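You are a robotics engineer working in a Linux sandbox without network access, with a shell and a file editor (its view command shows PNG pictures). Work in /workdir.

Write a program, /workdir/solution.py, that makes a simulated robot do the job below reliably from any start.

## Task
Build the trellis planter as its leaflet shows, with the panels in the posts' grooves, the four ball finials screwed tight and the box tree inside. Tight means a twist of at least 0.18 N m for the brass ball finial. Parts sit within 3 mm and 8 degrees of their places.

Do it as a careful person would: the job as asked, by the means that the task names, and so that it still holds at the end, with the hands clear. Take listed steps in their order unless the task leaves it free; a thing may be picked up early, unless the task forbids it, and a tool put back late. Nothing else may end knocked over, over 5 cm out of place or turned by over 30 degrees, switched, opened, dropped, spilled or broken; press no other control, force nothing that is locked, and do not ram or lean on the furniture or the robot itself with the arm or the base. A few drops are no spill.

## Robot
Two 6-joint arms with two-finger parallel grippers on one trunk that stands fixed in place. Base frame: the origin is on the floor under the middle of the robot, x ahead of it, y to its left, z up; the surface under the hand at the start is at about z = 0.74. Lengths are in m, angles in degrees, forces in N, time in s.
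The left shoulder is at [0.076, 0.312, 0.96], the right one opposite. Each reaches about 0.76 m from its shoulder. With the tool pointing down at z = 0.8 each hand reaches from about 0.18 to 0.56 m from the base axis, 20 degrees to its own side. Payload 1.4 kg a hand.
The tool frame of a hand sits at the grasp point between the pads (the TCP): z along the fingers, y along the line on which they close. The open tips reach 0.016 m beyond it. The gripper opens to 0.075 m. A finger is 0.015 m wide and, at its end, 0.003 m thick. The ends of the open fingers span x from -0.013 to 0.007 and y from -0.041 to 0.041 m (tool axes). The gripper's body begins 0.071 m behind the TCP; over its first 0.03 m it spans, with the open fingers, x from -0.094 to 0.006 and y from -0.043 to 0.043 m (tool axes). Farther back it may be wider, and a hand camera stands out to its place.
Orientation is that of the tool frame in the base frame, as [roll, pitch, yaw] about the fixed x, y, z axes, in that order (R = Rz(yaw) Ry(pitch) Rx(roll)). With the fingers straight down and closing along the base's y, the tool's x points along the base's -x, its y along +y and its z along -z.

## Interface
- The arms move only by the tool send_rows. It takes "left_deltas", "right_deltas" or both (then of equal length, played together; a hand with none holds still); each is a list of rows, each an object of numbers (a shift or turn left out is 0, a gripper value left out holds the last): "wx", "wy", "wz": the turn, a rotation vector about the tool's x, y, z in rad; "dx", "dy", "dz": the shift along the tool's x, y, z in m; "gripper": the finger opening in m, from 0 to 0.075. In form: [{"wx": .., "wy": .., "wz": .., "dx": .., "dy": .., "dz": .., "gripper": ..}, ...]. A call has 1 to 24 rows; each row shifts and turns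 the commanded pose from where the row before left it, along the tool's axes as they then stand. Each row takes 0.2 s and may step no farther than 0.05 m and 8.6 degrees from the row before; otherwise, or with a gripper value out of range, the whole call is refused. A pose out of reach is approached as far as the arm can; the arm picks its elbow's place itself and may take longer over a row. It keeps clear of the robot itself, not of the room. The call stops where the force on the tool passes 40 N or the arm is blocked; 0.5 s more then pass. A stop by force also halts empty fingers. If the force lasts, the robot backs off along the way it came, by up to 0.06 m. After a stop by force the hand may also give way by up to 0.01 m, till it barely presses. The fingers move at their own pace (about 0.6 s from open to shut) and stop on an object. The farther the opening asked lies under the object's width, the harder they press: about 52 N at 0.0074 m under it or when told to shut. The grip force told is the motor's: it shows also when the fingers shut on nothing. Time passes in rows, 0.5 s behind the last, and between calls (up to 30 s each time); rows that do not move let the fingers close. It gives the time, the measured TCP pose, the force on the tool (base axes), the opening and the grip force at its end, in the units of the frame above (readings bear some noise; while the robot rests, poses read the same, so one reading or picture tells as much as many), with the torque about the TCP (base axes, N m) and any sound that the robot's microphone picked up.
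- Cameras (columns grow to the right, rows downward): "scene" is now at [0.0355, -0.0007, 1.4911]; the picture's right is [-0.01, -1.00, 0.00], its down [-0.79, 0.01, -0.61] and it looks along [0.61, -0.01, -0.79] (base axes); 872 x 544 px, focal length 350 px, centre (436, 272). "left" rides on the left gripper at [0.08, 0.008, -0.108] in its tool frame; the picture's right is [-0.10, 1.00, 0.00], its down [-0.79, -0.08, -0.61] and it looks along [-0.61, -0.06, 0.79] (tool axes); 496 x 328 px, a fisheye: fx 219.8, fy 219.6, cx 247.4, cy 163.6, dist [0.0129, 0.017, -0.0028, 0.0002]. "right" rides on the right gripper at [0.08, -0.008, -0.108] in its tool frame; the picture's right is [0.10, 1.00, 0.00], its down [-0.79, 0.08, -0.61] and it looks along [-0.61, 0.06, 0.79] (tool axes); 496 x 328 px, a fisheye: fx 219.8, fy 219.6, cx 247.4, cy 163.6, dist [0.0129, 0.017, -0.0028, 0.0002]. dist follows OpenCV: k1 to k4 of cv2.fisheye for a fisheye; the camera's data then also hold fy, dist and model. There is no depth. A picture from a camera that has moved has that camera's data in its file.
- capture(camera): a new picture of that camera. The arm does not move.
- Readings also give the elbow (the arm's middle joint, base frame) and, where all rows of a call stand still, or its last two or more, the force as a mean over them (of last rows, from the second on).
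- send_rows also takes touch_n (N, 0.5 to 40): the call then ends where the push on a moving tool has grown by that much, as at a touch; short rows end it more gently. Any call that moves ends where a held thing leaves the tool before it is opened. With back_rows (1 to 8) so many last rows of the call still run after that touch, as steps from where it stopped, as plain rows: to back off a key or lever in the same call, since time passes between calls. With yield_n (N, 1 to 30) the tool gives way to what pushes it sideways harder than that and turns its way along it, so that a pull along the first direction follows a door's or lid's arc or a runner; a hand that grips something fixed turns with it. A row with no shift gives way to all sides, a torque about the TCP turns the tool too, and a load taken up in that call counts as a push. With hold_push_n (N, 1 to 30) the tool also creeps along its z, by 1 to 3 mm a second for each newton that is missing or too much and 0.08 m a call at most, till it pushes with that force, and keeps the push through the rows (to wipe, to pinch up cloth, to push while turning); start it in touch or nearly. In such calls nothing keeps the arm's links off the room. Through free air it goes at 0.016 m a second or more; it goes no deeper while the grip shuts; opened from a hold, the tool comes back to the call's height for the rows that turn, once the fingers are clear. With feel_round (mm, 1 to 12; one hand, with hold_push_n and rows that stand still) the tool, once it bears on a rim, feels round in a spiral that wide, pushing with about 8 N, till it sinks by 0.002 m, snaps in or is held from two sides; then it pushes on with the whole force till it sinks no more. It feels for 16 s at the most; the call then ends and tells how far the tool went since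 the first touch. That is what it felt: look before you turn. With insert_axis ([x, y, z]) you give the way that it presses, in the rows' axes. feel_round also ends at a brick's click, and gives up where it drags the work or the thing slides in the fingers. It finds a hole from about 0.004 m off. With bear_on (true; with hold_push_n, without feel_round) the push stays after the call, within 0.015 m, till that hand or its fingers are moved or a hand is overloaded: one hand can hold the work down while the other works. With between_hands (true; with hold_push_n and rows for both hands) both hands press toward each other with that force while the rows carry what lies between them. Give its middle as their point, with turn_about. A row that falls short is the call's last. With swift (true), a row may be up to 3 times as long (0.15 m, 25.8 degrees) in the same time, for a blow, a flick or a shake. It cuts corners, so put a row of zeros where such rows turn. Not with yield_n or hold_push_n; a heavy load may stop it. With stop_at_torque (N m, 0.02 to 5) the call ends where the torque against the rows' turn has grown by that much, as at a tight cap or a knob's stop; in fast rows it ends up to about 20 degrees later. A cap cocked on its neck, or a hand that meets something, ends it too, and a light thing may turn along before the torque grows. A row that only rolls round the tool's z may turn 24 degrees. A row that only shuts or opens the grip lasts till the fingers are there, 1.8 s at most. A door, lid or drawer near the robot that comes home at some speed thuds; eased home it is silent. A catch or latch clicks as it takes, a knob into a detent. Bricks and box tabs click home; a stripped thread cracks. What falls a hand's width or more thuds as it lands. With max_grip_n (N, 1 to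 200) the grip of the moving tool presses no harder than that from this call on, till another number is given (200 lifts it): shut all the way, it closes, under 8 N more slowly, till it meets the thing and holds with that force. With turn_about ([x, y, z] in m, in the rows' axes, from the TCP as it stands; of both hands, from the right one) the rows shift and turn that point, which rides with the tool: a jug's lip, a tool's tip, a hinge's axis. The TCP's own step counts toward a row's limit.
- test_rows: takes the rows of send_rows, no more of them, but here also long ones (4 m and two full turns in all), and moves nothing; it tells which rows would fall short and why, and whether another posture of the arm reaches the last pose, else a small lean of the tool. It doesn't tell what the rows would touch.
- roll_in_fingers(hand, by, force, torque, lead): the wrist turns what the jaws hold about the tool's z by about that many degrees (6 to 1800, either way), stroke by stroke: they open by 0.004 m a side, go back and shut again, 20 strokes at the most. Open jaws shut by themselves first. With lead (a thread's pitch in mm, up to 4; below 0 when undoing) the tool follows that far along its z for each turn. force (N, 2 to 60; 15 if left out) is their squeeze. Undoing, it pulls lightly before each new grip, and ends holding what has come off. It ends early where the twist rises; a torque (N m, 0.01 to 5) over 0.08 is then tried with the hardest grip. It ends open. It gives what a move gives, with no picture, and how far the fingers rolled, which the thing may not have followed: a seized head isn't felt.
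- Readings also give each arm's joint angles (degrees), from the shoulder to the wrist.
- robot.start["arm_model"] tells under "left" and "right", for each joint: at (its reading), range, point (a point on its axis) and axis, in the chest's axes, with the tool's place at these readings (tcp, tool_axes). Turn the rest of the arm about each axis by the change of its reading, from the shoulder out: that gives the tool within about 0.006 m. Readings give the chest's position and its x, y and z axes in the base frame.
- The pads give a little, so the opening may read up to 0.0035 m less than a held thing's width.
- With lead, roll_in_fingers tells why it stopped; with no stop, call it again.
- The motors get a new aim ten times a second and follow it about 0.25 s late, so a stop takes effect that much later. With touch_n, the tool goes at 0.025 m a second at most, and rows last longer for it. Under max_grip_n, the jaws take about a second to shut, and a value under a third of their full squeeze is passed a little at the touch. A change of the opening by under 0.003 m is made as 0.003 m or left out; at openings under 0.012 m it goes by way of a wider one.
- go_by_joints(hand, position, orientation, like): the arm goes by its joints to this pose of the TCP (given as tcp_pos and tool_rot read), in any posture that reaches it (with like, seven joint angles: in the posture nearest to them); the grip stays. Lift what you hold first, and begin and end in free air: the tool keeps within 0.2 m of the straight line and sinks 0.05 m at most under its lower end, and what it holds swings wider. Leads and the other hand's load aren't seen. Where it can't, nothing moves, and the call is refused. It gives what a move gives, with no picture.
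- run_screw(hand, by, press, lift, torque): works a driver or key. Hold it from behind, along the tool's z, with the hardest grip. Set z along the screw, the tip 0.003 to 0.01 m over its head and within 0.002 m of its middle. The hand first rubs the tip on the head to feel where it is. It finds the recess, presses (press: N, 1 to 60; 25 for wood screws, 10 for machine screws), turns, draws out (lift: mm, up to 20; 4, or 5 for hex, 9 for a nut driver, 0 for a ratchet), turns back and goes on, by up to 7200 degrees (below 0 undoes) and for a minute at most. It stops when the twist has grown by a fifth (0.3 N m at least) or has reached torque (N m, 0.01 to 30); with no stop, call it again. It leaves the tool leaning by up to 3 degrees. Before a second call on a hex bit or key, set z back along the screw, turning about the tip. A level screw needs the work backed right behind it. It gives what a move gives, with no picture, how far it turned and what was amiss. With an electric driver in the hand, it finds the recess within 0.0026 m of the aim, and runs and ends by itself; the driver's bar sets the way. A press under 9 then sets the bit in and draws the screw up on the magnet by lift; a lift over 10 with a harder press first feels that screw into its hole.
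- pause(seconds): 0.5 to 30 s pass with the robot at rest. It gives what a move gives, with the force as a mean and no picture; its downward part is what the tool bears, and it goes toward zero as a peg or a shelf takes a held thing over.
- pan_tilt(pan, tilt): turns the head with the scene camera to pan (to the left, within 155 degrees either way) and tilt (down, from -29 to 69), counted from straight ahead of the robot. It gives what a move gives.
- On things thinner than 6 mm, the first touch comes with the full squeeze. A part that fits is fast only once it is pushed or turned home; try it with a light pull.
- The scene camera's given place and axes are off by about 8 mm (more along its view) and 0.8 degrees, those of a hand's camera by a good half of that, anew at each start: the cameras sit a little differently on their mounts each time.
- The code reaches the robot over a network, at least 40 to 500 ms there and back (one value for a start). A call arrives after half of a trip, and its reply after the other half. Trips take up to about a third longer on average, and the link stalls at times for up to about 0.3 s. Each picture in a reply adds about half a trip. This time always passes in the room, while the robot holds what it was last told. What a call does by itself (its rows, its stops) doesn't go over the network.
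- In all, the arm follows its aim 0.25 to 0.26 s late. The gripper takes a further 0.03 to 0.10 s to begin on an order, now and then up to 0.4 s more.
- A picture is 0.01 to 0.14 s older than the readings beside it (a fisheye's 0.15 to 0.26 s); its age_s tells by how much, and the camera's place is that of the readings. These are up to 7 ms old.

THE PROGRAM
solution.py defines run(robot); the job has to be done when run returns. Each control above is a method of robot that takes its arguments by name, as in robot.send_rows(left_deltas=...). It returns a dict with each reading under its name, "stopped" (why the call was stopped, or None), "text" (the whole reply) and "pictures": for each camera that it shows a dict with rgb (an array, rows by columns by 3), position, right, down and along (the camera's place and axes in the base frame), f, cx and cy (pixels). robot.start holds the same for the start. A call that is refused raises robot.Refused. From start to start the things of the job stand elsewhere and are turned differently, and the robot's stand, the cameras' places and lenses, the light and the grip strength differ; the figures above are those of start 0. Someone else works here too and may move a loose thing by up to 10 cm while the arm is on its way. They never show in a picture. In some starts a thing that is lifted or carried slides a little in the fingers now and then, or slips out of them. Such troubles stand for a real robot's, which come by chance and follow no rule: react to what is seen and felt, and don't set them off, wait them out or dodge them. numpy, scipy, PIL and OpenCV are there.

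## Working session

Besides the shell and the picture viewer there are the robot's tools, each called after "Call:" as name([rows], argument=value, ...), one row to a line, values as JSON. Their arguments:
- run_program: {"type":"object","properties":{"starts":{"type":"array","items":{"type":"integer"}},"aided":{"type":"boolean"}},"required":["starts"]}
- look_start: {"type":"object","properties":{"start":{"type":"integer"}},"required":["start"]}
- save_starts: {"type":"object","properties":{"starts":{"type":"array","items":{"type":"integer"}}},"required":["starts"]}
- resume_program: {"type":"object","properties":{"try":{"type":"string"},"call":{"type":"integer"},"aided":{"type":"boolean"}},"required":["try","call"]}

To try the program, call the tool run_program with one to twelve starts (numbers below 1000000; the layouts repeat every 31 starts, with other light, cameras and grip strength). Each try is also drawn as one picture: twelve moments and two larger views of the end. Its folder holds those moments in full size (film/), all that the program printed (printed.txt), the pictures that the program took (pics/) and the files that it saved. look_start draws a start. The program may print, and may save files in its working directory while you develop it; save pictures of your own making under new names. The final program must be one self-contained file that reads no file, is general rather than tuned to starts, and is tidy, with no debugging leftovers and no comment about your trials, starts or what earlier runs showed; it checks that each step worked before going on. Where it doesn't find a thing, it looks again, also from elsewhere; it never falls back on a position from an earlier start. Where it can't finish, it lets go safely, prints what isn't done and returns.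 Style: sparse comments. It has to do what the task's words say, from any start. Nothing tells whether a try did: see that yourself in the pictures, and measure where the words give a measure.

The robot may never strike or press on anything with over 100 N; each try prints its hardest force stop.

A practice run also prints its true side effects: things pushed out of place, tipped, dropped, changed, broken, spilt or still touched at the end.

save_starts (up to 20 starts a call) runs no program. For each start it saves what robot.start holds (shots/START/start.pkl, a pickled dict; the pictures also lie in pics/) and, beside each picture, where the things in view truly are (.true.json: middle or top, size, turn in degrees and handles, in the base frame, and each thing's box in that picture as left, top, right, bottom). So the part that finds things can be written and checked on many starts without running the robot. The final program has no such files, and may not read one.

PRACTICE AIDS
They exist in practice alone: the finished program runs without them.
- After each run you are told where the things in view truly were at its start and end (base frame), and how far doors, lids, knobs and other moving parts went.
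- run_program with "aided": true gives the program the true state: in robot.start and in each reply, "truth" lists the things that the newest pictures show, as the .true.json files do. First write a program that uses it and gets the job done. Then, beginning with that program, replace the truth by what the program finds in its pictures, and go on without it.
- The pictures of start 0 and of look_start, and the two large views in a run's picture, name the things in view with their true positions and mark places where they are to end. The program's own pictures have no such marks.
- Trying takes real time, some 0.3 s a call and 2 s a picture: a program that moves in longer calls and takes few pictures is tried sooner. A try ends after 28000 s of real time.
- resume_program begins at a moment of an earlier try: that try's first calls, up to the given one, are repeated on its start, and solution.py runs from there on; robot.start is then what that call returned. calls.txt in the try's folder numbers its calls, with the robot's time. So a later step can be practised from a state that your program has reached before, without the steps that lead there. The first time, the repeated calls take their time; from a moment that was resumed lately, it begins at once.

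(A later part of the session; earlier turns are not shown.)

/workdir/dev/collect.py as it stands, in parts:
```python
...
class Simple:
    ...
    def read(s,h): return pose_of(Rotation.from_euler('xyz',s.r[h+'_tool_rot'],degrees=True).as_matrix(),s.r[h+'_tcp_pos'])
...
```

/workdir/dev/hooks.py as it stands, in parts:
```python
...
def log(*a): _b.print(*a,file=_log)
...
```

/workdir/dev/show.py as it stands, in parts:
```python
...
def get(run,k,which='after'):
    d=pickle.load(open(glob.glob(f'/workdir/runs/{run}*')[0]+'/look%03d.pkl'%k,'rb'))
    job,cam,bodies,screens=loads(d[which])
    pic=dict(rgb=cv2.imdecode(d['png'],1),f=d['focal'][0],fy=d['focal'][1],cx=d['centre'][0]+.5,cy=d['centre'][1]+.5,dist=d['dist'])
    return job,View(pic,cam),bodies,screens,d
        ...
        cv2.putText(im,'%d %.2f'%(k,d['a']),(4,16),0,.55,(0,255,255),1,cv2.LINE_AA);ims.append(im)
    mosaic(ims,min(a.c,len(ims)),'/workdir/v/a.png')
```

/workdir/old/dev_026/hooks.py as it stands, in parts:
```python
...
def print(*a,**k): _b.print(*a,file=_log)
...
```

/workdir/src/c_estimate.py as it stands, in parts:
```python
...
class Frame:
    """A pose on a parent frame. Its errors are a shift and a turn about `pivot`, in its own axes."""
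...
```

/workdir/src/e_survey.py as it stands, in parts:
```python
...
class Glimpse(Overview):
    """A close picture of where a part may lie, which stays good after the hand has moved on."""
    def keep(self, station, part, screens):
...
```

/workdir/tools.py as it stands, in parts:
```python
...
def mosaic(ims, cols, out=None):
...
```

```bash
cd /workdir/dev && cat > t27.py <<'EOF'
from show import *
ims=[]
for spec in sys.argv[1:]:
    run,ks=spec.split(':')
    for k in map(int,ks.split(',')):
        job,v,(part,),screens,d=get(run,k)
        pic=dict(rgb=v.rgb,f=v.focal[0],fy=v.focal[1],cx=v.centre[0]+.5,cy=v.centre[1]+.5,dist=v.dist)
        g=Glimpse(pic,v.camera).keep(Frame(None,np.eye(4)),part,[s for s in screens if s is not part and s is not job.rest])
        im=np.ascontiguousarray(v.rgb[...,::-1].astype(np.uint8))
        cs,_=cv2.findContours((g.signs>.5).astype(np.uint8),cv2.RETR_LIST,cv2.CHAIN_APPROX_NONE);cv2.drawContours(im,cs,-1,(0,0,255),1)
        cv2.putText(im,run[-2:]+' %d'%k,(4,16),0,.55,(0,255,255),1,cv2.LINE_AA);ims.append(im)
mosaic(ims,3,'/workdir/v/a.png')
EOF
python t27.py 033_start83:250,251,252,255,256 033_start90:214,216,217,222; grep -n "def tree_shape" -A22 ../src/b_shapes.py; sed -n 1,75p ../src/b_shapes.py
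```

```text
195:def tree_shape():
196-    shape = Shape(3.0)
197-    shape.cone([0, 0], 3, 28.3, 72, 34.9)
198-    shape.cone([0, 0], 77, 39, 89, 39)
199-    shape.circle([0, 0, 0], 28, -UP, 1, 0.5)
200-    shape.circle([0, 0, 76], 39, -UP, 1, 0.5)
201-    shape.circle([0, 0, 90], 39, UP)
202-    shape.circle([0, 0, 90], 31, UP, -1, 0.5)
203-    shape.cone([0, 0], 97, 4, 137, 3.7)
204-    shape.ball([0, 0, CROWN_HEIGHT / MM], 27.5, 143, 0.5)
205-    shape.prism(ring(27.5, 16), 0.5, 76, ring(34.6, 16))
206-    shape.prism(ring(38.5, 16), 76.5, 89.5)
207-    shape.prism(ring(3.2, 6), 89, 142)
208-    shape.solid([[*c, CROWN_HEIGHT / MM + z] for z, r in ((-25, 10), (-11, 24.5), (11, 24.5), (25, 10)) for c in ring(r)])
209-    shape.paint('clay', np.vstack([ring(20, 8)]), (5, 30))
210-    shape.paint('clay', ring(50, 10), 10, -0.5)
211-    shape.paint('green', ring(17, 6), (90, 167), 0.6)
212-    return shape
213-
214-
215-def finger_shapes(mirror):
216-    """One finger, from its pad's plane outward: the edges that the hand's camera sees, and its bulk."""
217-    outer = np.array([[5.82, 3.24, 14], [6.26, 4.36, 6], [5.73, 6.41, -4], [7.16, 8.08, -16],


# ---------------------------------------------------------------- shapes

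class Shape:
    """A part's edges as sample points and its bulk as convex solids. Given in mm, kept in m."""

    def __init__(self, spacing=2.5):
        self.spacing = spacing * MM
        self.samples = np.zeros((0, 13))
        self.cones, self.balls, self.solids, self.hulls, self.paints = [], [], [], [], []
        self.skin, self.tints = np.zeros((0, 3)), set()

    def edge(self, a, b, face1, face2, weight=1.0):
        a, b = np.array(a) * MM, np.array(b) * MM
        count = max(2, round(np.linalg.norm(b - a) / self.spacing))
        rows = [np.r_[a + f * (b - a), unit(b - a), face1, face2, weight]
                for f in (np.arange(count) + 0.75) / (count + 0.5)]
        self.samples = np.vstack([self.samples, rows])

    def outline(self, corners, z, face, weight=1.0):
        """A level polygon; material lies to the left of its sides."""
        for a, b in zip(corners, np.roll(corners, -1, axis=0)):
            self.edge([*a, z], [*b, z], face, unit([b[1] - a[1], a[0] - b[0], 0]), weight)

    def uprights(self, corners, z0, z1, weight=1.0):
        for a, b, c in zip(np.roll(corners, 1, axis=0), corners, np.roll(corners, -1, axis=0)):
            n1, n2 = unit([b[1] - a[1], a[0] - b[0], 0]), unit([c[1] - b[1], b[0] - c[0], 0])
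            if np.cross(n1, n2)[2] > 0:
                self.edge([*b, z0], [*b, z1], n1, n2, weight)

    def circle(self, centre, radius, face, outward=1.0, weight=1.0):
        ways = np.c_[ring(1.0, max(10, round(2 * np.pi * radius * MM / self.spacing)))]
        rows = [np.r_[(np.array(centre) + radius * np.r_[way, 0]) * MM, -way[1], way[0], 0, face, outward * way, 0, weight]
                for way in ways]
        self.samples = np.vstack([self.samples, rows])

    def cone(self, centre, z0, r0, z1, r1, weight=1.0):
        self.cones.append((np.array(centre) * MM, z0 * MM, r0 * MM, z1 * MM, r1 * MM, weight))

    def ball(self, centre, radius, lowest, weight=1.0):
        self.balls.append((np.array(centre) * MM, radius * MM, lowest * MM, weight))

    def solid(self, corners):
        corners = np.array(corners) * MM
        hull = ConvexHull(corners)
        self.hulls.append(corners)
        self.solids.append(np.unique(hull.equations.round(7), axis=0))
        for i, j in {tuple(sorted(pair)) for face in hull.simplices for pair in itertools.combinations(face, 2)}:
            count = int(np.linalg.norm(corners[i] - corners[j]) / (12 * MM)) + 2
            self.skin = np.vstack([self.skin, np.linspace(corners[i], corners[j], count)])
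        self.skin = np.unique(self.skin.round(5), axis=0)

    def prism(self, corners, z0, z1, top=None):
        top = corners if top is None else top
        self.solid([[*c, z0] for c in corners] + [[*c, z1] for c in top])

    def paint(self, tint, spots, z, weight=1.0):
        """Spots at which a picture shows this colour, or, with a weight below 0, does not."""
        self.paints.append((tint, np.array([[*spot, h] for spot in spots for h in np.ravel(z)]) * MM, weight))
        self.tints.add(tint)

    def edges_from(self, eye):
        """Points, tangents and weights of the edges that face the eye."""
        point, tangent, n1, n2 = (self.samples[:, i:i + 3] for i in (0, 3, 6, 9))
        sight = unit(eye - point)
        facing = np.maximum((sight * n1).sum(1), (sight * n2).sum(1)) > 0.08
        parts = [np.c_[point, tangent, self.samples[:, 12]][facing]]
        for centre, z0, r0, z1, r1, weight in self.cones:
            count = max(2, round((z1 - z0) / self.spacing))
            f = (np.arange(count) + 0.75) / (count + 0.5)
            slope, off = (r1 - r0) / (z1 - z0), eye[:2] - centre
            cosine = (r0 + slope * (eye[2] - z0)) / np.linalg.norm(off)
            for side in (1, -1) if abs(cosine) < 0.95 else ():
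                a = np.arctan2(off[1], off[0]) + side * np.arccos(cosine)
```

View /workdir/v/a.png

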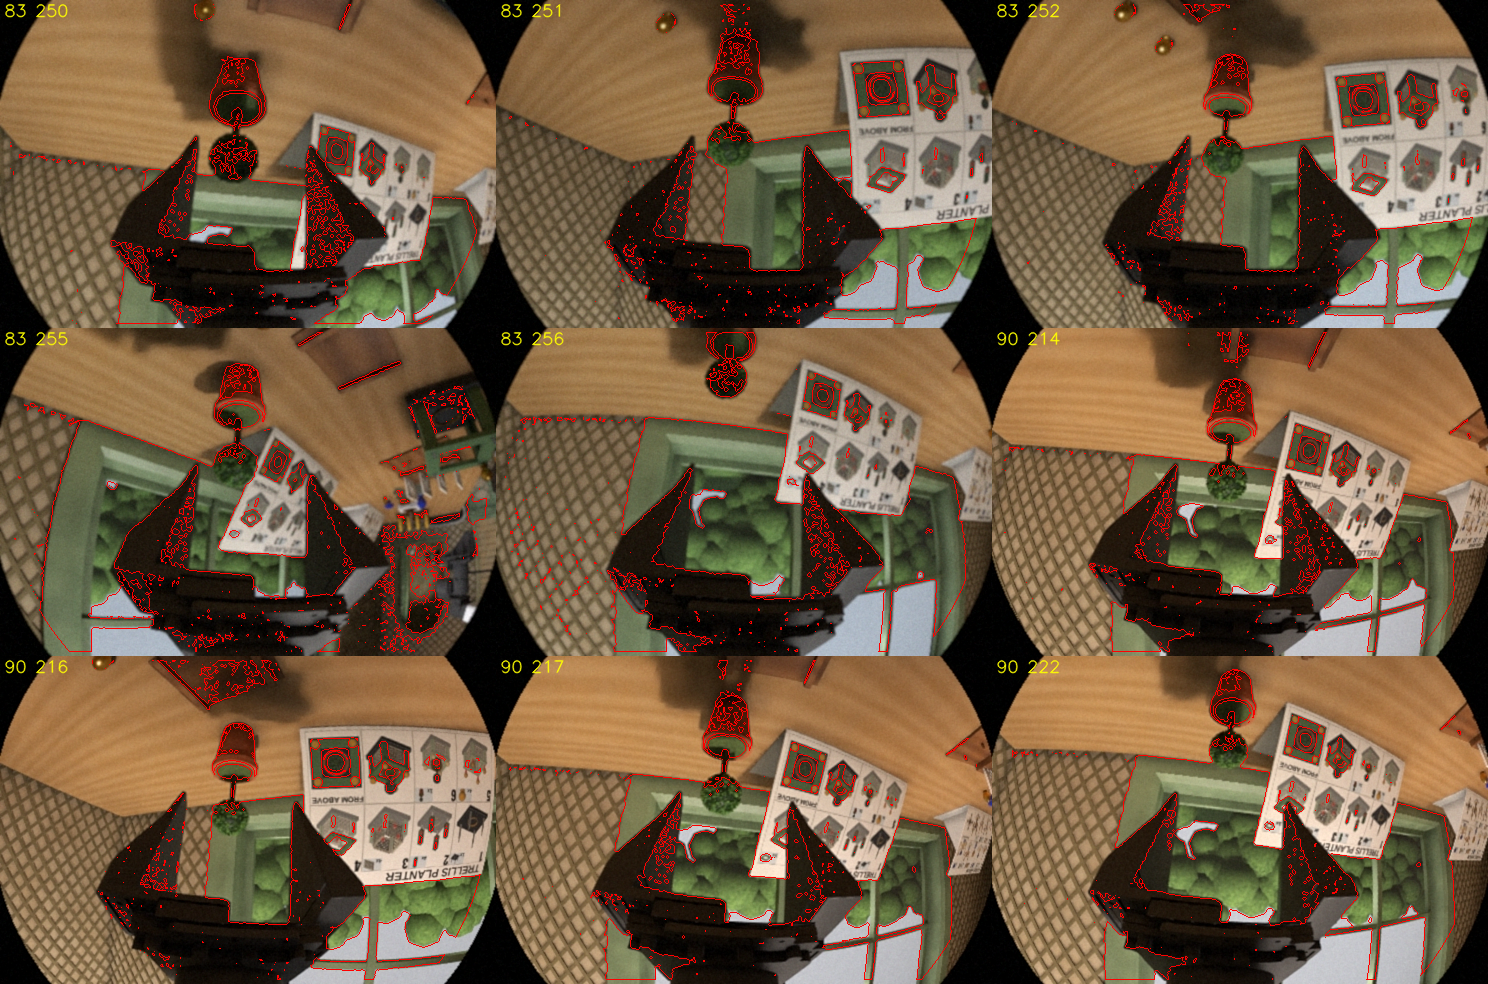

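```bash
cd /workdir && sed -n '/== seek\/11 call 561/,/== seek\/11 call 667/p' runs/033_start80/log.txt | cut -c1-170 | grep -E "^(peer|   guess|      fit|FOUND)" | head -60; sed -n '/^class View/,/^class Edges/p' src/c_estimate.py
```

```text
peer 286 left [0.376 0.43  0.766] [385.0 397.3 893.5 | 179.7 19.7 -87.6]
   guess [0.375 0.419 0.812] tilt 128 score 0.99
peer 288 left [0.375 0.419 0.812] [365.2 409.1 911.1 | 180.0 19.4 -159.5]
   guess [0.386 0.427 0.85 ] tilt 144 score 0.51
peer 290 left [0.386 0.427 0.85 ] [391.9 451.0 950.2 | -179.9 0.0 -88.5]
   guess [0.378 0.426 0.833] tilt 10 score 0.48
      fit [371.9 429.6 791.4 | 9.1 -3.8 79.7] -> [376.6 421.6 792.6 | 5.0 -8.2 76.8] 0.57 merit 58.5
      fit [370.4 383.9 830.4 | 67.0 80.2 147.0] -> [365.5 379.6 818.0 | 28.9 73.2 104.8] 0.55 merit 73.0
FOUND panel None [365.5 379.6 818.0 | 28.9 73.2 104.8] tilt 75 mine [0.376 0.419 0.829] TRUE [0.377, 0.43, 0.792] yaw -101.0 tilt 0
peer 294 left [0.374 0.422 0.766] [346.1 404.2 892.6 | -179.8 19.4 -158.6]
   guess [0.39  0.455 0.826] tilt 100 score 0.86
peer 297 left [0.39  0.455 0.826] [375.8 458.4 926.3 | -179.8 20.1 135.4]
   guess [0.39  0.429 0.84 ] tilt 104 score 0.37
peer 299 left [0.39  0.429 0.84 ] [412.7 431.3 938.8 | -179.9 -0.4 -158.5]
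   guess [0.449 0.417 0.797] tilt 156 score 0.48
      fit [466.1 418.6 758.6 | 23.4 5.8 -98.4] -> [452.7 416.5 752.0 | 12.8 1.6 -99.9] 0.85 merit 212.3
      fit [455.1 459.0 801.7 | 104.3 66.0 4.7] -> [455.6 455.8 794.0 | 95.4 68.4 -4.6] 0.87 merit 146.2
FOUND panel None [452.7 416.5 752.0 | 12.8 1.6 -99.9] tilt 13 mine [0.443 0.417 0.793] TRUE [0.434, 0.419, 0.792] yaw -101.0 tilt 0
peer 301 left [0.433 0.419 0.766] [357.1 388.6 892.6 | -179.7 34.3 -161.8]
   guess [0.409 0.5   0.795] tilt 94 score 0.89
peer 303 left [0.409 0.5   0.795] [433.3 506.9 896.4 | -179.9 0.1 -149.9]
   guess [0.346 0.465 0.837] tilt 120 score 0.51
peer 305 left [0.346 0.465 0.837] [353.6 454.2 937.2 | 179.9 20.0 -80.0]
   guess [0.395 0.493 0.82 ] tilt 10 score 0.45
      fit [396.2 500.9 777.9 | -2.3 9.9 -111.5] -> [398.3 501.0 783.8 | -4.2 12.9 -114.3] 0.39 merit 11.8
      fit [410.4 532.4 827.1 | -167.1 79.8 81.6] -> [414.1 529.3 837.1 | -144.1 73.7 96.6] 0.41 merit -2.4
peer 307 left [0.374 0.422 0.766] [387.4 431.2 894.1 | -179.9 -0.1 -123.8]
   guess [0.377 0.447 0.832] tilt 8 score 0.97
peer 309 left [0.377 0.447 0.832] [401.0 450.7 933.4 | -179.8 0.1 -155.4]
   guess [0.378 0.439 0.818] tilt 76 score 0.93
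peer 312 left [0.378 0.439 0.818] [331.5 440.4 916.7 | -179.5 34.7 168.7]
   guess [0.377 0.44  0.816] tilt 74 score 0.48
      fit [369.5 399.5 804.2 | -18.6 73.1 59.4] -> [371.1 396.4 794.4 | -21.3 72.8 59.5] 0.72 merit 46.2
      fit [371.1 428.9 856.6 | -174.4 16.0 -101.2] -> [371.5 431.2 847.2 | -172.4 7.0 -100.2] 0.68 merit 28.2
FOUND panel None [371.1 396.4 794.4 | -21.3 72.8 59.5] tilt 74 mine [0.377 0.437 0.806] TRUE [0.377, 0.43, 0.792] yaw -101.0 tilt 0
peer 317 left [0.428 0.404 0.766] [394.4 408.2 895.1 | -179.9 20.0 160.9]
   guess [0.415 0.437 0.802] tilt 35 score 0.84
peer 319 left [0.415 0.437 0.802] [361.2 346.0 951.1 | -179.9 34.8 -123.8]
   guess [0.425 0.456 0.792] tilt 9 score 0.75
peer 321 left [0.425 0.456 0.792] [448.0 460.0 895.0 | 180.0 0.4 -156.8]
   guess [0.442 0.426 0.8  ] tilt 100 score 0.84
      fit [434.6 384.6 792.5 | -57.0 70.5 21.5] -> [434.2 381.4 791.3 | -73.7 78.2 7.2] 0.81 merit 275.5
      fit [428.6 420.5 840.3 | -163.5 10.5 -100.0] -> [432.2 419.1 837.7 | -173.5 2.4 -99.6] 0.84 merit 298.4
FOUND panel None [432.2 419.1 837.7 | -173.5 2.4 -99.6] tilt 173 mine [0.437 0.42  0.796] TRUE [0.434, 0.419, 0.792] yaw -101.0 tilt 0
peer 323 left [0.374 0.422 0.766] [380.8 389.2 894.9 | -179.9 19.7 -89.0]
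   guess [0.376 0.431 0.81 ] tilt 55 score 0.98
peer 326 left [0.376 0.431 0.81 ] [294.0 442.9 1010.7 | -179.9 19.9 167.5]
   guess [0.491 0.408 0.81 ] tilt 162 score 0.64
peer 328 left [0.491 0.408 0.81 ] [487.1 302.1 962.1 | -179.8 35.0 -95.8]
   guess [0.49  0.407 0.801] tilt 0 score 0.52
      fit [489.4 406.7 758.1 | 0.2 0.1 81.9] -> [489.7 405.7 752.0 | -0.3 -0.1 78.6] 0.89 merit 230.4
      fit [483.5 364.7 800.6 | 112.5 89.8 -165.6] -> [481.0 360.1 791.7 | -33.9 86.0 47.0] 0.78 merit 179.6
FOUND panel None [489.7 405.7 752.0 | -0.3 -0.1 78.6] tilt 0 mine [0.489 0.406 0.794] TRUE [0.491, 0.408, 0.792] yaw -101.0 tilt 0
peer 331 left [0.49  0.406 0.766] [495.1 390.1 894.5 | 179.7 0.4 123.9]
   guess [0.412 0.486 0.819] tilt 82 score 0.31
peer 333 left [0.412 0.486 0.819] [403.4 473.9 918.9 | -180.0 19.6 -152.3]
   guess [0.398 0.47  0.804] tilt 72 score 0.51
peer 335 left [0.398 0.47  0.804] [381.5 426.7 903.2 | 179.7 34.8 -118.7]
   guess [0.391 0.468 0.817] tilt 136 score 0.47
      fit [397.3 439.2 787.0 | -28.0 35.7 59.6] -> [394.7 439.5 784.3 | -26.4 40.8 64.9] 0.55 merit 92.3
class View:
    """A picture and the frame of the camera that took it."""

    def __init__(self, picture, camera):
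        self.camera = camera
        self.rgb = picture['rgb'].astype(np.float32)
        self.focal = np.array([picture['f'], picture.get('fy', picture['f'])])
        self.centre = np.array([picture['cx'], picture['cy']]) - 0.5
        self.dist = picture.get('dist')
        self.maps = {}
        self.usable = np.zeros(self.rgb.shape[:2], np.uint8)
        self.usable[4:-4, 4:-4] = 1
        if self.dist is not None:
            rows, cols = np.indices(self.usable.shape)
            self.usable[np.hypot(cols - self.centre[0], rows - self.centre[1]) > 1.09 * self.focal[0]] = 0
        self.faint = np.interp(np.median(self.rgb[self.usable > 0]), (50, 100), (5.0, 8.0))

    def bend(self, theta):
        k, t2 = self.dist, theta ** 2
        return theta * (1 + t2 * (k[0] + t2 * (k[1] + t2 * (k[2] + t2 * k[3]))))

    def lens(self, points):
        """Pixels of points given in the camera's frame."""
        if self.dist is None:
            return points[..., :2] / np.maximum(points[..., 2:], 1e-3) * self.focal + self.centre
        r = np.maximum(np.hypot(points[..., 0], points[..., 1]), 1e-9)
        scale = self.bend(np.minimum(np.arctan2(r, points[..., 2]), 1.6)) / r
        return points[..., :2] * scale[..., None] * self.focal + self.centre

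    def pixels(self, points):
        return self.lens(apply(inv(self.camera.pose), points))

    def look_up(self, image, pixels):
        height, width = image.shape[:2]
        cols = np.clip(pixels[..., 0] + 0.5, 0, width - 1).astype(int)
        rows = np.clip(pixels[..., 1] + 0.5, 0, height - 1).astype(int)
        return image[rows, cols]

    def sample(self, image, pixels):
        flat = pixels.reshape(len(pixels), -1, 2).astype(np.float32)
        values = cv2.remap(image, flat, None, cv2.INTER_CUBIC, borderMode=cv2.BORDER_REPLICATE)
        return values.reshape(pixels.shape[:-1] + image.shape[2:])

    def edge_maps(self, blur):
        """How clearly the picture has an edge, for each of eight directions of its normal."""
        if blur not in self.maps:
            smooth = cv2.GaussianBlur(self.rgb, (0, 0), 0.8)
            gx, gy = cv2.Sobel(smooth, -1, 1, 0, scale=1 / 8), cv2.Sobel(smooth, -1, 0, 1, scale=1 / 8)
            xx, xy, yy = (gx * gx).sum(2), (gx * gy).sum(2), (gy * gy).sum(2)
            clear = self.usable / (xx + yy + self.faint ** 2) / 0.6
            layers = []
            for a in np.arange(8) * np.pi / 4:
                layer = np.maximum((xx - yy) * np.cos(a) + 2 * xy * np.sin(a) - 0.4 * (xx + yy), 0) * clear
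                layer = cv2.GaussianBlur(layer.astype(np.float32), (0, 0), blur)
                layers.append(layer - 0.7 * cv2.GaussianBlur(layer, (0, 0), 3 * blur + 3))
            self.maps[blur] = np.stack(layers, -1)
        return self.maps[blur]

    def edge_scores(self, points, tangents, weights, moves, blur):
        """Mean edge evidence for the points under each of several rigid moves."""
        maps, scores = self.edge_maps(blur), []
        to_camera = (inv(self.camera.pose) @ moves).astype(np.float32)
        both = np.vstack([points, points + MM * tangents]).astype(np.float32)
        for part in np.array_split(to_camera, len(moves) * len(points) // 200000 + 1):
            uv = self.lens(both @ part[:, :3, :3].transpose(0, 2, 1) + part[:, None, :3, 3])
            uv, along = uv[:, :len(points)], uv[:, len(points):] - uv[:, :len(points)]
            layer = np.rint(np.arctan2(along[..., 0], -along[..., 1]) * 8 / np.pi).astype(int) % 8
            cols = np.clip(uv[..., 0] + 0.5, 0, maps.shape[1] - 1).astype(int)
            rows = np.clip(uv[..., 1] + 0.5, 0, maps.shape[0] - 1).astype(int)
            scores.append(maps[rows, cols, layer] @ weights / weights.sum())
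        return np.concatenate(scores)


def camera_pose(picture):
    axes = np.column_stack([picture['right'], picture['down'], picture['along']])
    return pose_of(Rotation.from_matrix(axes).as_matrix(), picture['position'])


class Edges:
```

```bash
cd /workdir && sed -n '/== fetch_tree\/9 call 893/,/TROUBLE centre_in\/9 a pose/p' runs/033_start85/log.txt | cut -c1-150 | grep -vE "^   look.*\[0. 0. 0.\] \[0. 0. 0.\]" | head -90
```

```text
== fetch_tree/9 call 893 t 1976 real 3146
cost 0 of 39
way right tree [627.1 -242.9 740.0 | 0.0 0.0 -8.9] tool [622.5 -243.4 903.1 | -180.0 40.0 -174.2]
   look 557 call 895 tree 0.71 moved [0.  0.8 0.8] [-0.   0.1  0. ] (0.3s)
   look 558 call 897 tree 0.68 moved [0.4 0.2 1. ] [-0. -0.  0.] (0.2s)
   look 559 call 899 tree 0.67 moved [-1.5  0.2 -0.8] [-0.1  0.2 -0.1] (0.2s)
settled right [-0.6  0.9 -0.7] q [ 6. 42. 71. 28. 90.  0.]
   look 560 call 903 tree 0.61 moved [ 0.5  1.  -0.1] [ 0.3 -0.2 -0. ] (0.3s)
gap 0.0523
== centre_in/9 call 903 t 1994 real 3164
   look 564 call 907 base+post+rim 0.89 moved [3.1 4.1 2.5] [ 0.4 -0.3 -0.3] (0.4s)
   look 565 call 907 tree 0.64 moved [0.1 0.  0.1] [ 0.  -0.1 -0. ] (0.2s)
seen [0. 0.] [ -0.3  -1.8 131.6] tilt 0.7 TRUE [ -1.    0.1 154.5] yaw 34 tilt 1
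   look 569 call 909 base+post+rim 0.90 moved [ 0.6 -0.5  0.1] [-0. -0. -0.] (0.5s)
   look 570 call 909 tree 0.64 moved [-0.  -0.   0.1] [ 0. -0. -0.] (0.2s)
seen [0. 0.] [ -0.    1.9 113.1] tilt 0.3 TRUE [ -3.    0.3 136.5] yaw 34 tilt 0
   look 574 call 911 base+post+rim 0.88 moved [-0.5  1.8  1.7] [ 0.3 -0.1 -0.1] (0.5s)
   look 575 call 911 tree 0.67 moved [0.3 0.1 0.1] [ 0.  -0.1  0. ] (0.2s)
seen [0. 0.] [-0.1 -0.9 69.5] tilt 0.7 TRUE [-0.9  1.1 93.5] yaw 34 tilt 1
   look 579 call 913 base+post+rim 0.83 moved [0.1 1.4 0.5] [0.2 0.1 0.3] (0.6s)
   look 580 call 913 tree 0.66 moved [-0.1 -0.   0. ] [-0.  0. -0.] (0.2s)
seen [0. 0.] [ 0.1  0.5 31.7] tilt 0.7 TRUE [-1.8  2.2 55.5] yaw 34 tilt 1
   look 584 call 915 base+post+rim 0.86 moved [0.4 0.6 0.5] [ 0.2  0.  -0.2] (0.6s)
   look 585 call 915 tree 0.73 moved [0.2 0.1 0.2] [ 0.  -0.1  0. ] (0.2s)
seen [0. 0.] [-2.1 -0.8  3.8] tilt 0.9 TRUE [-1.   0.1 27.5] yaw 34 tilt 1
   look 589 call 917 base+post+rim 0.86 moved [-0.4 -0.7 -1.4] [-0.1  0.2 -0. ] (0.7s)
   look 590 call 917 tree 0.74 moved [-0.  -0.   0.1] [ 0. -0.  0.] (0.1s)
seen [0. 0.] [-0.2  1.4  2.7] tilt 0.3 TRUE [-1.9  1.2 26.5] yaw 34 tilt 0
   look 593 call 919 base+post+rim 0.86 moved [-1.3  0.3 -0.6] [-0.   0.1  0.2] (0.6s)
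   look 594 call 919 tree 0.68 moved [-0.3 -0.1 -0. ] [-0.   0.1  0. ] (0.1s)
seen [ 0.1 -0.6] [ 2.   4.6 12.7] tilt 0.7 TRUE [-3.7  3.4 36.5] yaw 34 tilt 1
   look 598 call 921 base+post+rim 0.84 moved [2.2 1.4 1.7] [ 0.3 -0.2  0.1] (0.6s)
   look 599 call 921 tree 0.45 moved [-2.8 -0.7 -0.7] [-0.2  0.6 -0. ] (0.1s)
   look 600 call 921 tree 0.57 moved [-14.   -3.6   1.4] [-1.2  4.8 -0. ] (0.2s)
seen [ 0.1 -0.6] [ 1.  -2.3  4.7] tilt 3.2 TRUE [-4.3  6.5 27.5] yaw 33 tilt 3
   look 603 call 923 base+post+rim 0.85 moved [ 0.1 -0.  -0.3] [-0.   0.1 -0. ] (0.6s)
   look 604 call 923 tree 0.65 moved [-0.2 -0.   0.4] [ 0.  -0.1 -0. ] (0.2s)
seen [-0.3  0.4] [-0.2  1.1 10.9] tilt 0.2 TRUE [-2.9  1.3 33.5] yaw 34 tilt 1
   look 608 call 925 base+post+rim 0.88 moved [-0.7  1.2  0.3] [ 0.1  0.  -0. ] (0.6s)
   look 609 call 925 tree 0.49 moved [-2.  -0.5 -0.2] [-0.1  0.5 -0. ] (0.2s)
   look 610 call 925 tree 0.56 moved [-13.9  -3.9   1.1] [-1.5  5.1  0. ] (0.2s)
   look 611 call 925 tree 0.73 moved [-7.4  2.  -0.2] [0.7 2.7 0. ] (0.3s)
seen [-0.3  0.4] [-2.6  0.6  4. ] tilt 2.0 TRUE [-2.7  3.3 26.5] yaw 34 tilt 2
   look 613 call 927 base+post+rim 0.86 moved [-0.8  0.4 -0.3] [0.  0.1 0.1] (0.6s)
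   look 614 call 927 tree 0.70 moved [-0. -0. -0.] [0. 0. 0.] (0.2s)
seen [0.7 0.1] [ 2.7 -0.7 10.3] tilt 0.2 TRUE [-0.5  5.1 33.5] yaw 33 tilt 0
   look 618 call 929 base+post+rim 0.87 moved [-0.   0.8  0.7] [ 0.1 -0.   0. ] (0.5s)
   look 619 call 929 tree 0.48 moved [-2.9 -0.7 -0.6] [-0.2  0.8  0. ] (0.2s)
   look 620 call 929 tree 0.63 moved [-11.5  -2.7   0.8] [-0.9  3.9  0. ] (0.2s)
seen [0.7 0.1] [ 0.3 -2.6  4.5] tilt 2.9 TRUE [-3.5  5.4 27.5] yaw 33 tilt 2
   look 623 call 931 base+post+rim 0.87 moved [ 0.9 -0.5 -0.1] [-0.  -0.   0.1] (0.6s)
   look 624 call 931 tree 0.65 moved [-0.1  0.1  0.1] [ 0.1 -0.   0. ] (0.2s)
seen [0.6 1.2] [-2.9  2.4  9. ] tilt 0.4 TRUE [-5.   0.5 31.5] yaw 33 tilt 1
   look 628 call 933 base+post+rim 0.85 moved [-0.7  1.2 -0.2] [-0.   0.  -0.3] (0.6s)
   look 629 call 933 tree 0.53 moved [-2.4 -0.5 -0.4] [-0.1  0.6  0. ] (0.2s)
   look 630 call 933 tree 0.61 moved [-12.6  -2.4   0.7] [-0.8  4.3 -0. ] (0.2s)
seen [0.6 1.2] [-2.8  0.2  9.4] tilt 2.8 TRUE [-6.6  3.7 32.5] yaw 31 tilt 3
   look 633 call 935 base+post+rim 0.85 moved [0.5 0.8 0.4] [ 0.1 -0.  -0.3] (0.5s)
   look 634 call 935 tree 0.56 moved [-0.   0.1  0.1] [ 0.1 -0.1 -0. ] (0.2s)
seen [1.7 1.1] [ 3.2 -0.6  9.9] tilt 0.3 TRUE [-3.4  6.4 32.5] yaw 31 tilt 1
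   look 638 call 937 base+post+rim 0.83 moved [0.7 0.2 0.2] [ 0.1  0.  -0.1] (0.5s)
   look 639 call 937 tree 0.47 moved [-1.9 -0.6 -0.3] [-0.2  0.6  0. ] (0.2s)
   look 640 call 937 tree 0.59 moved [-10.4  -2.2   0.4] [-0.7  3.6 -0. ] (0.2s)
seen [1.7 1.1] [ 1.8  0.7 10. ] tilt 1.8 TRUE [-6.3  6.7 32.5] yaw 29 tilt 2
   look 643 call 939 base+post+rim 0.83 moved [ 0.6 -0.2 -0.1] [ 0.   0.  -0.1] (0.5s)
   look 644 call 939 tree 0.61 moved [-0.5  0.   0.1] [ 0.   0.1 -0. ] (0.2s)
seen [1.  0.8] [ 0.2 -0.1 10.8] tilt 0.3 TRUE [-4.7  3.5 33.5] yaw 29 tilt 1
   look 648 call 941 base+post+rim 0.85 moved [-0.1  0.3  0.6] [ 0.1 -0.  -0.3] (0.5s)
   look 649 call 941 tree 0.49 moved [-1.6 -0.4 -0.1] [-0.1  0.5  0. ] (0.2s)
   look 650 call 941 tree 0.65 moved [-11.1  -2.2   0.5] [-0.8  3.9 -0. ] (0.2s)
seen [1.  0.8] [-2.  -1.9  4.5] tilt 3.1 TRUE [-5.5  4.6 27.5] yaw 29 tilt 3
   look 653 call 943 base+post+rim 0.85 moved [-0.4  0.7 -0.2] [-0.   0.   0.3] (0.5s)
   look 654 call 943 tree 0.60 moved [-1.5 -0.3  0. ] [-0.1  0.5 -0. ] (0.2s)
   look 655 call 943 tree 0.63 moved [-2.7 -0.6 -0. ] [-0.2  1.   0. ] (0.2s)
seen [1.8 1.6] [ 0.9 -1.5 10.7] tilt 1.1 TRUE [-4.3  6.5 33.5] yaw 28 tilt 0
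   look 658 call 945 base+post+rim 0.84 moved [0.8 0.2 0.4] [ 0.1 -0.  -0.2] (0.5s)
   look 659 call 945 tree 0.56 moved [-2.2 -0.5  0.1] [-0.2  0.9 -0. ] (0.2s)
   look 660 call 945 tree 0.66 moved [-8.5 -2.1  0.5] [-0.7  3.  -0. ] (0.2s)
seen [1.8 1.6] [2.2 2.8 9.3] tilt 1.1 TRUE [-7.3  6.8 32.5] yaw 27 tilt 1
   look 663 call 947 base+post+rim 0.83 moved [ 0.1 -0.2 -0.1] [ 0.   0.1 -0.1] (0.5s)
   look 664 call 947 tree 0.68 moved [0.1 0.  0.1] [ 0.  -0.1 -0. ] (0.2s)
seen [0.9 0.5] [-0.5 -0.8  9.6] tilt 0.3 TRUE [-2.7  3.3 32.5] yaw 27 tilt 1
   look 668 call 949 base+post+rim 0.83 moved [0.1 0.4 0.6] [ 0.1 -0.1 -0.1] (0.5s)
   look 669 call 949 tree 0.49 moved [-2.1 -0.6  0.3] [-0.2  0.8  0. ] (0.2s)
   look 670 call 949 tree 0.65 moved [-9.8 -2.4  0.4] [-0.9  3.5 -0. ] (0.2s)
seen [0.9 0.5] [-1.7 -0.2  3.6] tilt 2.4 TRUE [-5.5  4.6 27.5] yaw 27 tilt 3
   look 673 call 951 base+post+rim 0.81 moved [-1.   0.7 -0.5] [-0.   0.1  0.4] (0.5s)
   look 674 call 951 tree 0.69 moved [-0.2 -0.  -0.1] [-0.   0.1 -0. ] (0.2s)
seen [1.5 0.6] [ 2.7 -2.4 10.3] tilt 0.4 TRUE [-0.4  6.1 34.5] yaw 26 tilt 1
   look 678 call 953 base+post+rim 0.85 moved [ 1.5 -0.2  0.7] [ 0.  -0.1 -0.8] (0.5s)
```

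```bash
cd /workdir && cat > dev/t28.py <<'EOF'
import glob,re,numpy as np
for f in sorted(glob.glob('/workdir/runs/0[23][0-39]_*/log.txt')):
    blocks=re.split(r'^== ',open(f).read(),flags=re.M)
    for b in blocks:
        if not b.startswith('centre_in') or 'DROP' in b: continue
        S=re.findall(r'^seen \[[^\]]*\] \[([^\]]*)\] tilt (\S+) ?(?:TRUE \[([^\]]*)\])?',b,flags=re.M)[4:]
        out=[]
        for i,(o,t,tr) in enumerate(S[:10]):
            o=[float(x) for x in o.split()]
            if i%2==0: out.append('%.0f>'%o[2])
            else:
                s='(%.1f,%.1f t%s)'%(np.hypot(*o[:2]),o[2],t)
                if tr: tr=[float(x) for x in tr.split()];s+='[%.1f %.0f]'%(np.hypot(*tr[:2]),tr[2]-26.5)
                out[-1]+=s
        print(f.split('/')[-2][:11].replace('start',''),len(S)//2,' '.join(out))
EOF
python dev/t28.py
```

```text
029_56 2 7>(1.9,2.0 t2.1) 11>(1.1,1.8 t0.3)
029_57 1 11>(1.2,2.1 t0.3)
029_58 3 9>(2.0,1.6 t0.2) 8>(2.4,1.9 t0.2) 9>(1.5,1.9 t0.4)
029_59 3 7>(2.4,1.0 t0.1) 10>(1.9,1.2 t0.3) 10>(1.5,1.3 t0.2)
029_60 3 8>(2.1,1.4 t0.1) 9>(1.6,1.5 t0.1) 9>(1.1,1.7 t0.1)
029_61 1 9>(1.3,1.3 t0.1)
029_62 1 6>(0.9,1.3 t0.4)
029_64 1 10>(0.7,1.0 t0.3)
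029_66 1 8>(0.3,1.1 t0.4)
029_67 3 7>(1.6,1.3 t0.3) 12>(1.7,1.4 t0.2) 12>(1.4,1.4 t0.2)
031_68 6 7>(4.0,6.4 t2.9) 10>(1.5,2.5 t1.3) 10>(3.8,8.1 t1.3) 8>(2.7,2.8 t1.4) 11>(4.9,7.4 t2.4)
031_70 4 9>(1.5,1.5 t0.2) 12>(2.2,1.5 t0.2) 12>(2.4,1.4 t0.2) 12>(0.5,1.4 t0.2)
031_73 3 9>(2.0,1.2 t0.3) 9>(1.6,1.8 t0.7) 12>(0.5,2.0 t0.4)
031_74 1 8>(1.2,1.9 t0.6)
031_75 1 7>(1.0,1.6 t0.6)
031_76 3 8>(1.9,1.0 t0.3) 10>(1.6,1.2 t0.2) 10>(0.8,1.4 t0.2)
031_78 2 8>(1.9,0.9 t0.2) 8>(0.3,1.2 t0.4)
031_79 3 9>(1.6,1.2 t0.4) 10>(1.6,1.2 t0.2) 10>(0.5,1.6 t0.3)
032_80 2 10>(1.6,1.7 t0.1) 9>(1.4,2.0 t0.1)
032_81 1 9>(1.2,0.9 t0.4)
032_82 1 9>(1.2,1.9 t0.3)
032_84 2 9>(2.0,2.3 t0.4) 10>(1.3,2.6 t0.3)
032_85 1 9>(1.1,1.2 t0.5)
032_86 4 8>(1.7,1.9 t0.2) 10>(2.6,2.1 t0.1) 10>(1.6,3.4 t1.8) 11>(1.0,2.9 t1.9)
032_88 1 10>(0.1,1.2 t0.3)
032_89 1 9>(1.3,1.7 t0.3)
032_90 3 9>(2.5,1.2 t0.0) 10>(2.7,1.2 t0.3) 10>(0.8,1.3 t0.3)
032_91 2 10>(1.5,1.2 t0.3) 9>(0.4,1.4 t0.1)
033_80 1 8>(1.1,1.9 t0.1)[1.0 0]
033_81 2 8>(2.4,1.9 t0.2)[2.0 0] 13>(1.1,1.9 t0.2)[1.4 0]
033_82 1 7>(0.9,1.9 t0.5)[1.4 0]
033_84 1 9>(1.0,1.3 t0.2)[1.0 0]
033_85 12 4>(1.4,2.7 t0.3)[2.2 0] 13>(2.5,4.7 t3.2)[7.8 1] 11>(2.7,4.0 t2.0)[4.3 0] 10>(2.6,4.5 t2.9)[6.4 1] 9>(2.8,9.4 t2.8)[7.6 6]
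033_85 9 8>(7.6,8.2 t1.8)[3.2 5] 16>(7.9,9.3 t2.1)[3.6 5] 13>(3.1,9.4 t0.6)[5.0 5] 12>(4.7,9.8 t2.7)[6.4 6] 20>(5.3,10.7 t3.2)[7.8 6]
033_85 4 9>(4.6,2.5 t0.8)[2.2 1] 9>(22.7,2.7 t8.4)[1.4 0] 20>(2.5,9.8 t1.9)[7.0 6] 14>(5.1,10.0 t0.5)[6.4 6] 14>
033_86 6 9>(1.7,1.7 t0.3)[1.4 0] 9>(2.0,2.1 t0.4)[1.4 0] 10>(2.5,4.0 t3.3)[5.9 1] 9>(5.2,9.4 t4.0)[7.6 6] 8>(8.5,7.2 t2.2)[7.3 5]
033_87 1 10>(1.1,1.2 t0.2)[2.2 0]
033_88 5 10>(9.2,7.8 t1.1)[7.1 6] 11>(2.2,3.6 t0.9)[1.4 0] 11>(7.3,8.9 t2.9)[7.2 6] 10>(2.0,3.0 t1.4)[2.2 0] 10>(0.2,2.9 t0.5)[2.2 0]
033_89 3 10>(1.3,1.4 t0.4)[1.4 0] 7>(1.4,1.5 t0.1)[1.4 0] 9>(1.0,1.6 t0.1)[1.0 0]
033_91 1 12>(0.6,3.1 t0.5)[1.0 0]
```

```bash
cd /workdir && sed -n 75,194p src/b_shapes.py; sed -n '/== centre_in\/10 call 5[6-9]/,/seated/p;/== centre_in\/10 call 6/,/seated/p' runs/033_start86/log.txt | cut -c1-150 | grep -vE "^   look.*\[0. 0. 0.\] \[0. 0. 0.\]" | head -70
```

```text
                a = np.arctan2(off[1], off[0]) + side * np.arccos(cosine)
                out = np.array([np.cos(a), np.sin(a), 0])
                point = np.r_[centre, z0] + np.outer(f * (z1 - z0), UP) + np.outer(r0 + f * (r1 - r0), out)
                parts.append(np.c_[point, np.tile(np.r_[unit(UP + slope * out), weight], (count, 1))])
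        for centre, radius, lowest, weight in self.balls:
            sight, sine = unit(eye - centre), radius / np.linalg.norm(eye - centre)
            across = unit(np.cross(sight, [0.1, 0.2, 1]))
            ways = ring(1.0, max(24, round(7 * radius / self.spacing))) @ [across, np.cross(sight, across)]
            point = centre + radius * (sine * sight + np.sqrt(1 - sine ** 2) * ways)
            parts.append(np.c_[point, np.cross(sight, ways), np.full(len(ways), weight)][point[:, 2] > lowest])
        return np.vstack(parts)

    def hides(self, eye, points):
        hidden = np.zeros(len(points), bool)
        for planes in self.solids:
            height = points @ planes[:, :3].T + planes[:, 3]
            rate = planes[:, :3] @ eye + planes[:, 3] - height
            crossing = -height / np.where(np.abs(rate) < 1e-9, 1e-9, rate)
            enter = np.where(rate < -1e-9, crossing, 0).max(1)
            hidden |= np.where(rate < -1e-9, 1, crossing).min(1) > np.maximum(enter, 0)
        return hidden

    def distance(self, points):
        """A lower bound on how far the nearest of the points lies outside."""
        return min(((points @ planes[:, :3].T + planes[:, 3]).max(1).min() for planes in self.solids), default=1.0)


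def square(half_x, half_y=None, centre=(0.0, 0.0)):
    half_y = half_x if half_y is None else half_y
    return np.array([[-half_x, -half_y], [half_x, -half_y], [half_x, half_y], [-half_x, half_y]]) + centre


def ring(radius, count=12):
    angles = np.arange(count) * 2 * np.pi / count
    return radius * np.column_stack([np.cos(angles), np.sin(angles)])


def border(half):
    return np.vstack([square(half), square(half, half / 3), square(half / 3, half)])


def base_shape():
    shape = Shape(3.0)
    shape.outline(square(75.6), 26, UP)
    shape.outline(square(75.8), 8, -UP, 0.3)
    shape.uprights(square(75.6), 10, 24, 0.3)
    shape.prism(square(74.8), 8.5, 25.5)
    shape.circle([0, 0, 31], 31.9, UP, -1, 0.3)
    for corner in square(56):
        shape.uprights(square(4, centre=corner), 28, 103, 0.5)
        shape.cone(corner, 113, 2.5, 131, 2.5)
        shape.prism(square(3.6, centre=corner), 26, 108)
        shape.prism(ring(2.1, 6) + corner, 108, 133)
    shape.paint('slate', np.vstack([border(67), square(12)]), 26)
    shape.paint('slate', border(90), 20, -1.0)
    return shape


def post_shape():
    shape, h, g, d = Shape(2.0), 12, 3.8, 7.55
    section = np.array([[-h, -h], [h, -h], [h, -g], [d, -g], [d, g], [h, g],
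                        [h, h], [g, h], [g, d], [-g, d], [-g, h], [-h, h]])
    shape.outline(section, 86, UP, 1.5)
    shape.outline(square(4.5)[::-1], 86, UP, 1.5)
    shape.outline(section, 0, -UP, 0.7)
    shape.uprights(section, 1, 85, 0.5)
    shape.prism(square(11.6), 0.4, 85.6)
    shape.paint('green', square(7), (8, 43, 78), 0.4)
    return shape


def panel_shape():
    shape = Shape(2.5)
    shape.outline(square(47.5, 3), 85, UP)
    shape.outline(square(47.5, 3), 0, -UP, 0.8)
    shape.uprights(square(47.5, 3), 1, 84, 0.8)
    shape.prism(square(47.1, 2.7), 0.4, 84.6)
    shape.paint('white', [(-42, 0), (42, 0)], (6, 30, 55, 79), 0.2)
    shape.paint('white', [(-15, 0), (15, 0)], (6, 79), 0.1)
    return shape


def rack_shape():
    shape = Shape(5.0)
    shape.outline(square(112.5, 125, (0, 75)), 8, UP, 0.3)
    shape.prism(square(112, 124.5, (0, 75)), 0, 7.5)
    shape.prism(square(103, 57, (0, 130)), 7, 26)
    shape.paint('board', border(1) * [102, 115] + [0, 75], 8, 0.6)
    shape.paint('board', border(1) * [125, 138] + [0, 75], 0, -0.6)
    return shape


def rim_shape():
    shape = Shape(3.0)
    shape.outline(square(71), 10, UP)
    shape.outline(square(71), 0, -UP, 0.5)
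    shape.uprights(square(71), 1, 9, 0.5)
    shape.outline(square(44)[::-1], 10, UP)
    for corner in square(56):
        shape.circle([*corner, 10], 3.5, UP, -1)
    for quarter in range(4):
        shape.prism(square(70.6, 13.1, (0, 57.5)) @ turn('z', 90 * quarter)[:2, :2], 0.4, 9.6)
    shape.paint('green', np.vstack([border(64), border(51)]), 10)
    shape.paint('green', np.vstack([border(84), square(28)]), 10, -1.0)
    return shape


def finial_shape():
    shape = Shape(1.6)
    shape.ball([0, 0, BALL_HEIGHT / MM], 13.45, 10)
    shape.circle([0, 0, 0], 9, -UP, 1, 0.7)
    shape.circle([0, 0, 2.5], 9, UP, 1, 0.7)
    shape.prism(ring(8.6), 0.3, 2.2)
    shape.prism(ring(6), 2, 9)
    shape.solid([[*c, BALL_HEIGHT / MM + z] for z, r in ((-11.5, 5), (-5, 11.4), (5, 11.4), (11.5, 5)) for c in ring(r)])
    shape.paint('brass', ring(8, 8), 19.5)
    shape.paint('brass', ring(23, 10), 19.5, -2.0)
    return shape


== centre_in/10 call 599 t 1502 real 1827
   look 302 call 603 base+finial+post+rim 0.90 moved [-0.4  5.4  2.4] [ 0.5 -0.1 -0.1] (0.5s)
   look 303 call 603 tree 0.66 moved [ 0.1 -0.   0. ] [-0.  -0.1 -0. ] (0.2s)
seen [0. 0.] [ -0.1  -3.1 127.6] tilt 0.5 TRUE [  0.1  -1.  151.5] yaw 43 tilt 1
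   look 307 call 605 base+finial+post+rim 0.92 moved [ 0.1 -0.4  0.9] [ 0.1 -0.1 -0.3] (0.6s)
   look 308 call 605 tree 0.66 moved [-0.1 -0.   0. ] [-0.  0. -0.] (0.1s)
seen [0. 0.] [ -1.6   0.2 109.8] tilt 0.3 TRUE [ -1.8  -3.1 134.5] yaw 43 tilt 1
   look 312 call 607 base+finial+post+rim 0.89 moved [-1.7  1.7  0.8] [0.2 0.  0.4] (0.5s)
   look 313 call 607 tree 0.65 moved [ 0.2  0.  -0. ] [ 0.  -0.1 -0. ] (0.2s)
seen [0. 0.] [ 0.8 -2.1 73.8] tilt 0.2 TRUE [ 1.   0.1 98.5] yaw 42 tilt 1
   look 317 call 609 base+finial+post+rim 0.88 moved [ 2.9 -0.1  1.3] [ 0.3  0.  -0.4] (0.7s)
   look 318 call 609 tree 0.67 moved [-0.3 -0.1  0.1] [-0.   0.1  0. ] (0.1s)
seen [0. 0.] [-3.5  1.1 34. ] tilt 0.6 TRUE [-1.8 -4.1 58.5] yaw 44 tilt 1
   look 322 call 611 base+finial+post+rim 0.87 moved [-2.4  2.   0.4] [0.1 0.1 0.6] (0.8s)
   look 323 call 611 tree 0.71 moved [0.1 0.  0.2] [ 0.  -0.1  0. ] (0.2s)
seen [0. 0.] [ 3.1 -2.4  9. ] tilt 0.0 TRUE [ 1.8  3.1 33.5] yaw 42 tilt 0
   look 327 call 613 base+finial+post+rim 0.90 moved [ 0.7 -0.1  0. ] [ 0.1  0.1 -0.3] (0.7s)
   look 328 call 613 tree 0.70 moved [-0.3 -0.1  0. ] [-0.  0. -0.] (0.1s)
seen [0. 0.] [1.4 1.  1.7] tilt 0.3 TRUE [-1.1  0.9 26.5] yaw 44 tilt 0
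   look 332 call 615 base+finial+post+rim 0.87 moved [-0.9 -1.1 -1.2] [-0.2  0.2  0.2] (0.7s)
   look 333 call 615 tree 0.70 moved [-0.2 -0.1  0. ] [-0.   0.1 -0. ] (0.2s)
seen [-0.6 -0.4] [-0.5  0.7  8.8] tilt 0.2 TRUE [-0.9 -1.1 33.5] yaw 43 tilt 0
   look 337 call 617 base+finial+post+rim 0.87 moved [0.5 1.5 1.3] [ 0.2 -0.1 -0.3] (0.7s)
   look 338 call 617 tree 0.65 moved [-3.7 -0.8 -0. ] [-0.2  1.1 -0. ] (0.2s)
seen [-0.6 -0.4] [2.  0.3 2.1] tilt 0.4 TRUE [-1.1  0.9 26.5] yaw 44 tilt 1
   look 342 call 619 base+finial+post+rim 0.88 moved [-0.4 -1.1 -1. ] [-0.2  0.1  0.3] (0.8s)
   look 343 call 619 tree 0.68 moved [-1.9 -0.4  0.4] [-0.1  0.7 -0. ] (0.2s)
seen [-1.3 -0.5] [-0.7  0.3 10.4] tilt 0.5 TRUE [-1.9 -1.1 34.5] yaw 43 tilt 1
   look 347 call 621 base+finial+post+rim 0.88 moved [-0.2  1.9  1.4] [ 0.3 -0.  -0.2] (0.7s)
   look 348 call 621 tree 0.45 moved [-2.6 -0.5 -0.3] [-0.1  0.6 -0. ] (0.2s)
   look 349 call 621 tree 0.59 moved [-13.1  -2.7   1.5] [-1.   4.6 -0. ] (0.2s)
seen [-1.3 -0.5] [ 0.1 -2.5  4. ] tilt 3.3 TRUE [-5.2  2.7 27.5] yaw 43 tilt 3
   look 352 call 623 base+finial+post+rim 0.89 moved [-0.3  0.6  0.1] [0.  0.  0.4] (0.8s)
   look 353 call 623 tree 0.60 moved [-0.3 -0.   0.2] [ 0.  0. -0.] (0.2s)
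seen [-1.4  0.5] [-0.2  1.2  8.9] tilt 0.1 TRUE [-4.  -0.2 32.5] yaw 42 tilt 1
   look 357 call 625 base+finial+post+rim 0.86 moved [-0.5  1.6 -0.2] [ 0.   0.1 -0.8] (0.7s)
   look 358 call 625 tree 0.42 moved [-2.4 -0.5 -0.5] [-0.1  0.6 -0. ] (0.2s)
   look 359 call 625 tree 0.54 moved [-15.9  -3.    1.1] [-1.1  5.8 -0. ] (0.2s)
seen [-1.4  0.5] [-2.9 -4.3  9.4] tilt 4.0 TRUE [-7.1  2.6 32.5] yaw 43 tilt 1
   look 362 call 627 base+finial+post+rim 0.85 moved [1.7 0.4 0.1] [ 0.  -0.  -0.3] (0.7s)
   look 363 call 627 tree 0.57 moved [-0.1 -0.  -0. ] [-0.   0.1 -0. ] (0.2s)
seen [-0.2  2.2] [-3.  -0.5  8.5] tilt 0.5 TRUE [-5.9 -1.3 31.5] yaw 42 tilt 3
   look 367 call 629 base+finial+post+rim 0.80 moved [-1.3  0.3 -0.1] [-0.   0.1  0.1] (0.7s)
   look 368 call 629 tree 0.46 moved [-2.3 -0.5 -0.5] [-0.1  0.6 -0. ] (0.2s)
   look 369 call 629 tree 0.52 moved [-7.8 -1.7  0. ] [-0.6  2.6 -0. ] (0.3s)
   look 370 call 629 tree 0.67 moved [-1.4  5.5 -1.1] [ 1.9  0.4 -0. ] (0.4s)
seen [-0.2  2.2] [-0.2  8.5  7.2] tilt 2.2 TRUE [-7.1  1.6 31.5] yaw 41 tilt 2
   look 372 call 631 base+finial+post+rim 0.80 moved [ 0.3 -0.  -0.1] [0.  0.1 0.6] (0.7s)
   look 373 call 631 tree 0.67 moved [-0.3  0.  -0. ] [0.  0.1 0. ] (0.2s)
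   look 374 call 631 tree 0.70 moved [0.8 0.3 0.1] [ 0.2 -0.4  0. ] (0.2s)
seen [-0.1 -1.2] [-0.3  0.4  9.1] tilt 0.3 TRUE [-2.  -0.1 33.5] yaw 41 tilt 0
   look 377 call 633 base+finial+post+rim 0.83 moved [-0.1  1.1  1.7] [ 0.2 -0.1 -0.3] (0.7s)
   look 378 call 633 tree 0.69 moved [-3.  -0.6 -0.1] [-0.2  1.  -0. ] (0.2s)
seen [-0.1 -1.2] [0.5 1.6 1.8] tilt 0.3 TRUE [-3.   0.8 26.5] yaw 42 tilt 1
   look 382 call 638 base+finial+post+rim+tree 0.85 moved [ 0.3 -1.9 -1.5] [-0.2  0.2 -0.2] (0.8s)
   confirmed 0.77 of 147
seated tree [-0.5 1.1 1.2 | -0.0 0.0 0.0] TRUE [-2.  -0.1 26.5] yaw 42 tilt 0
```

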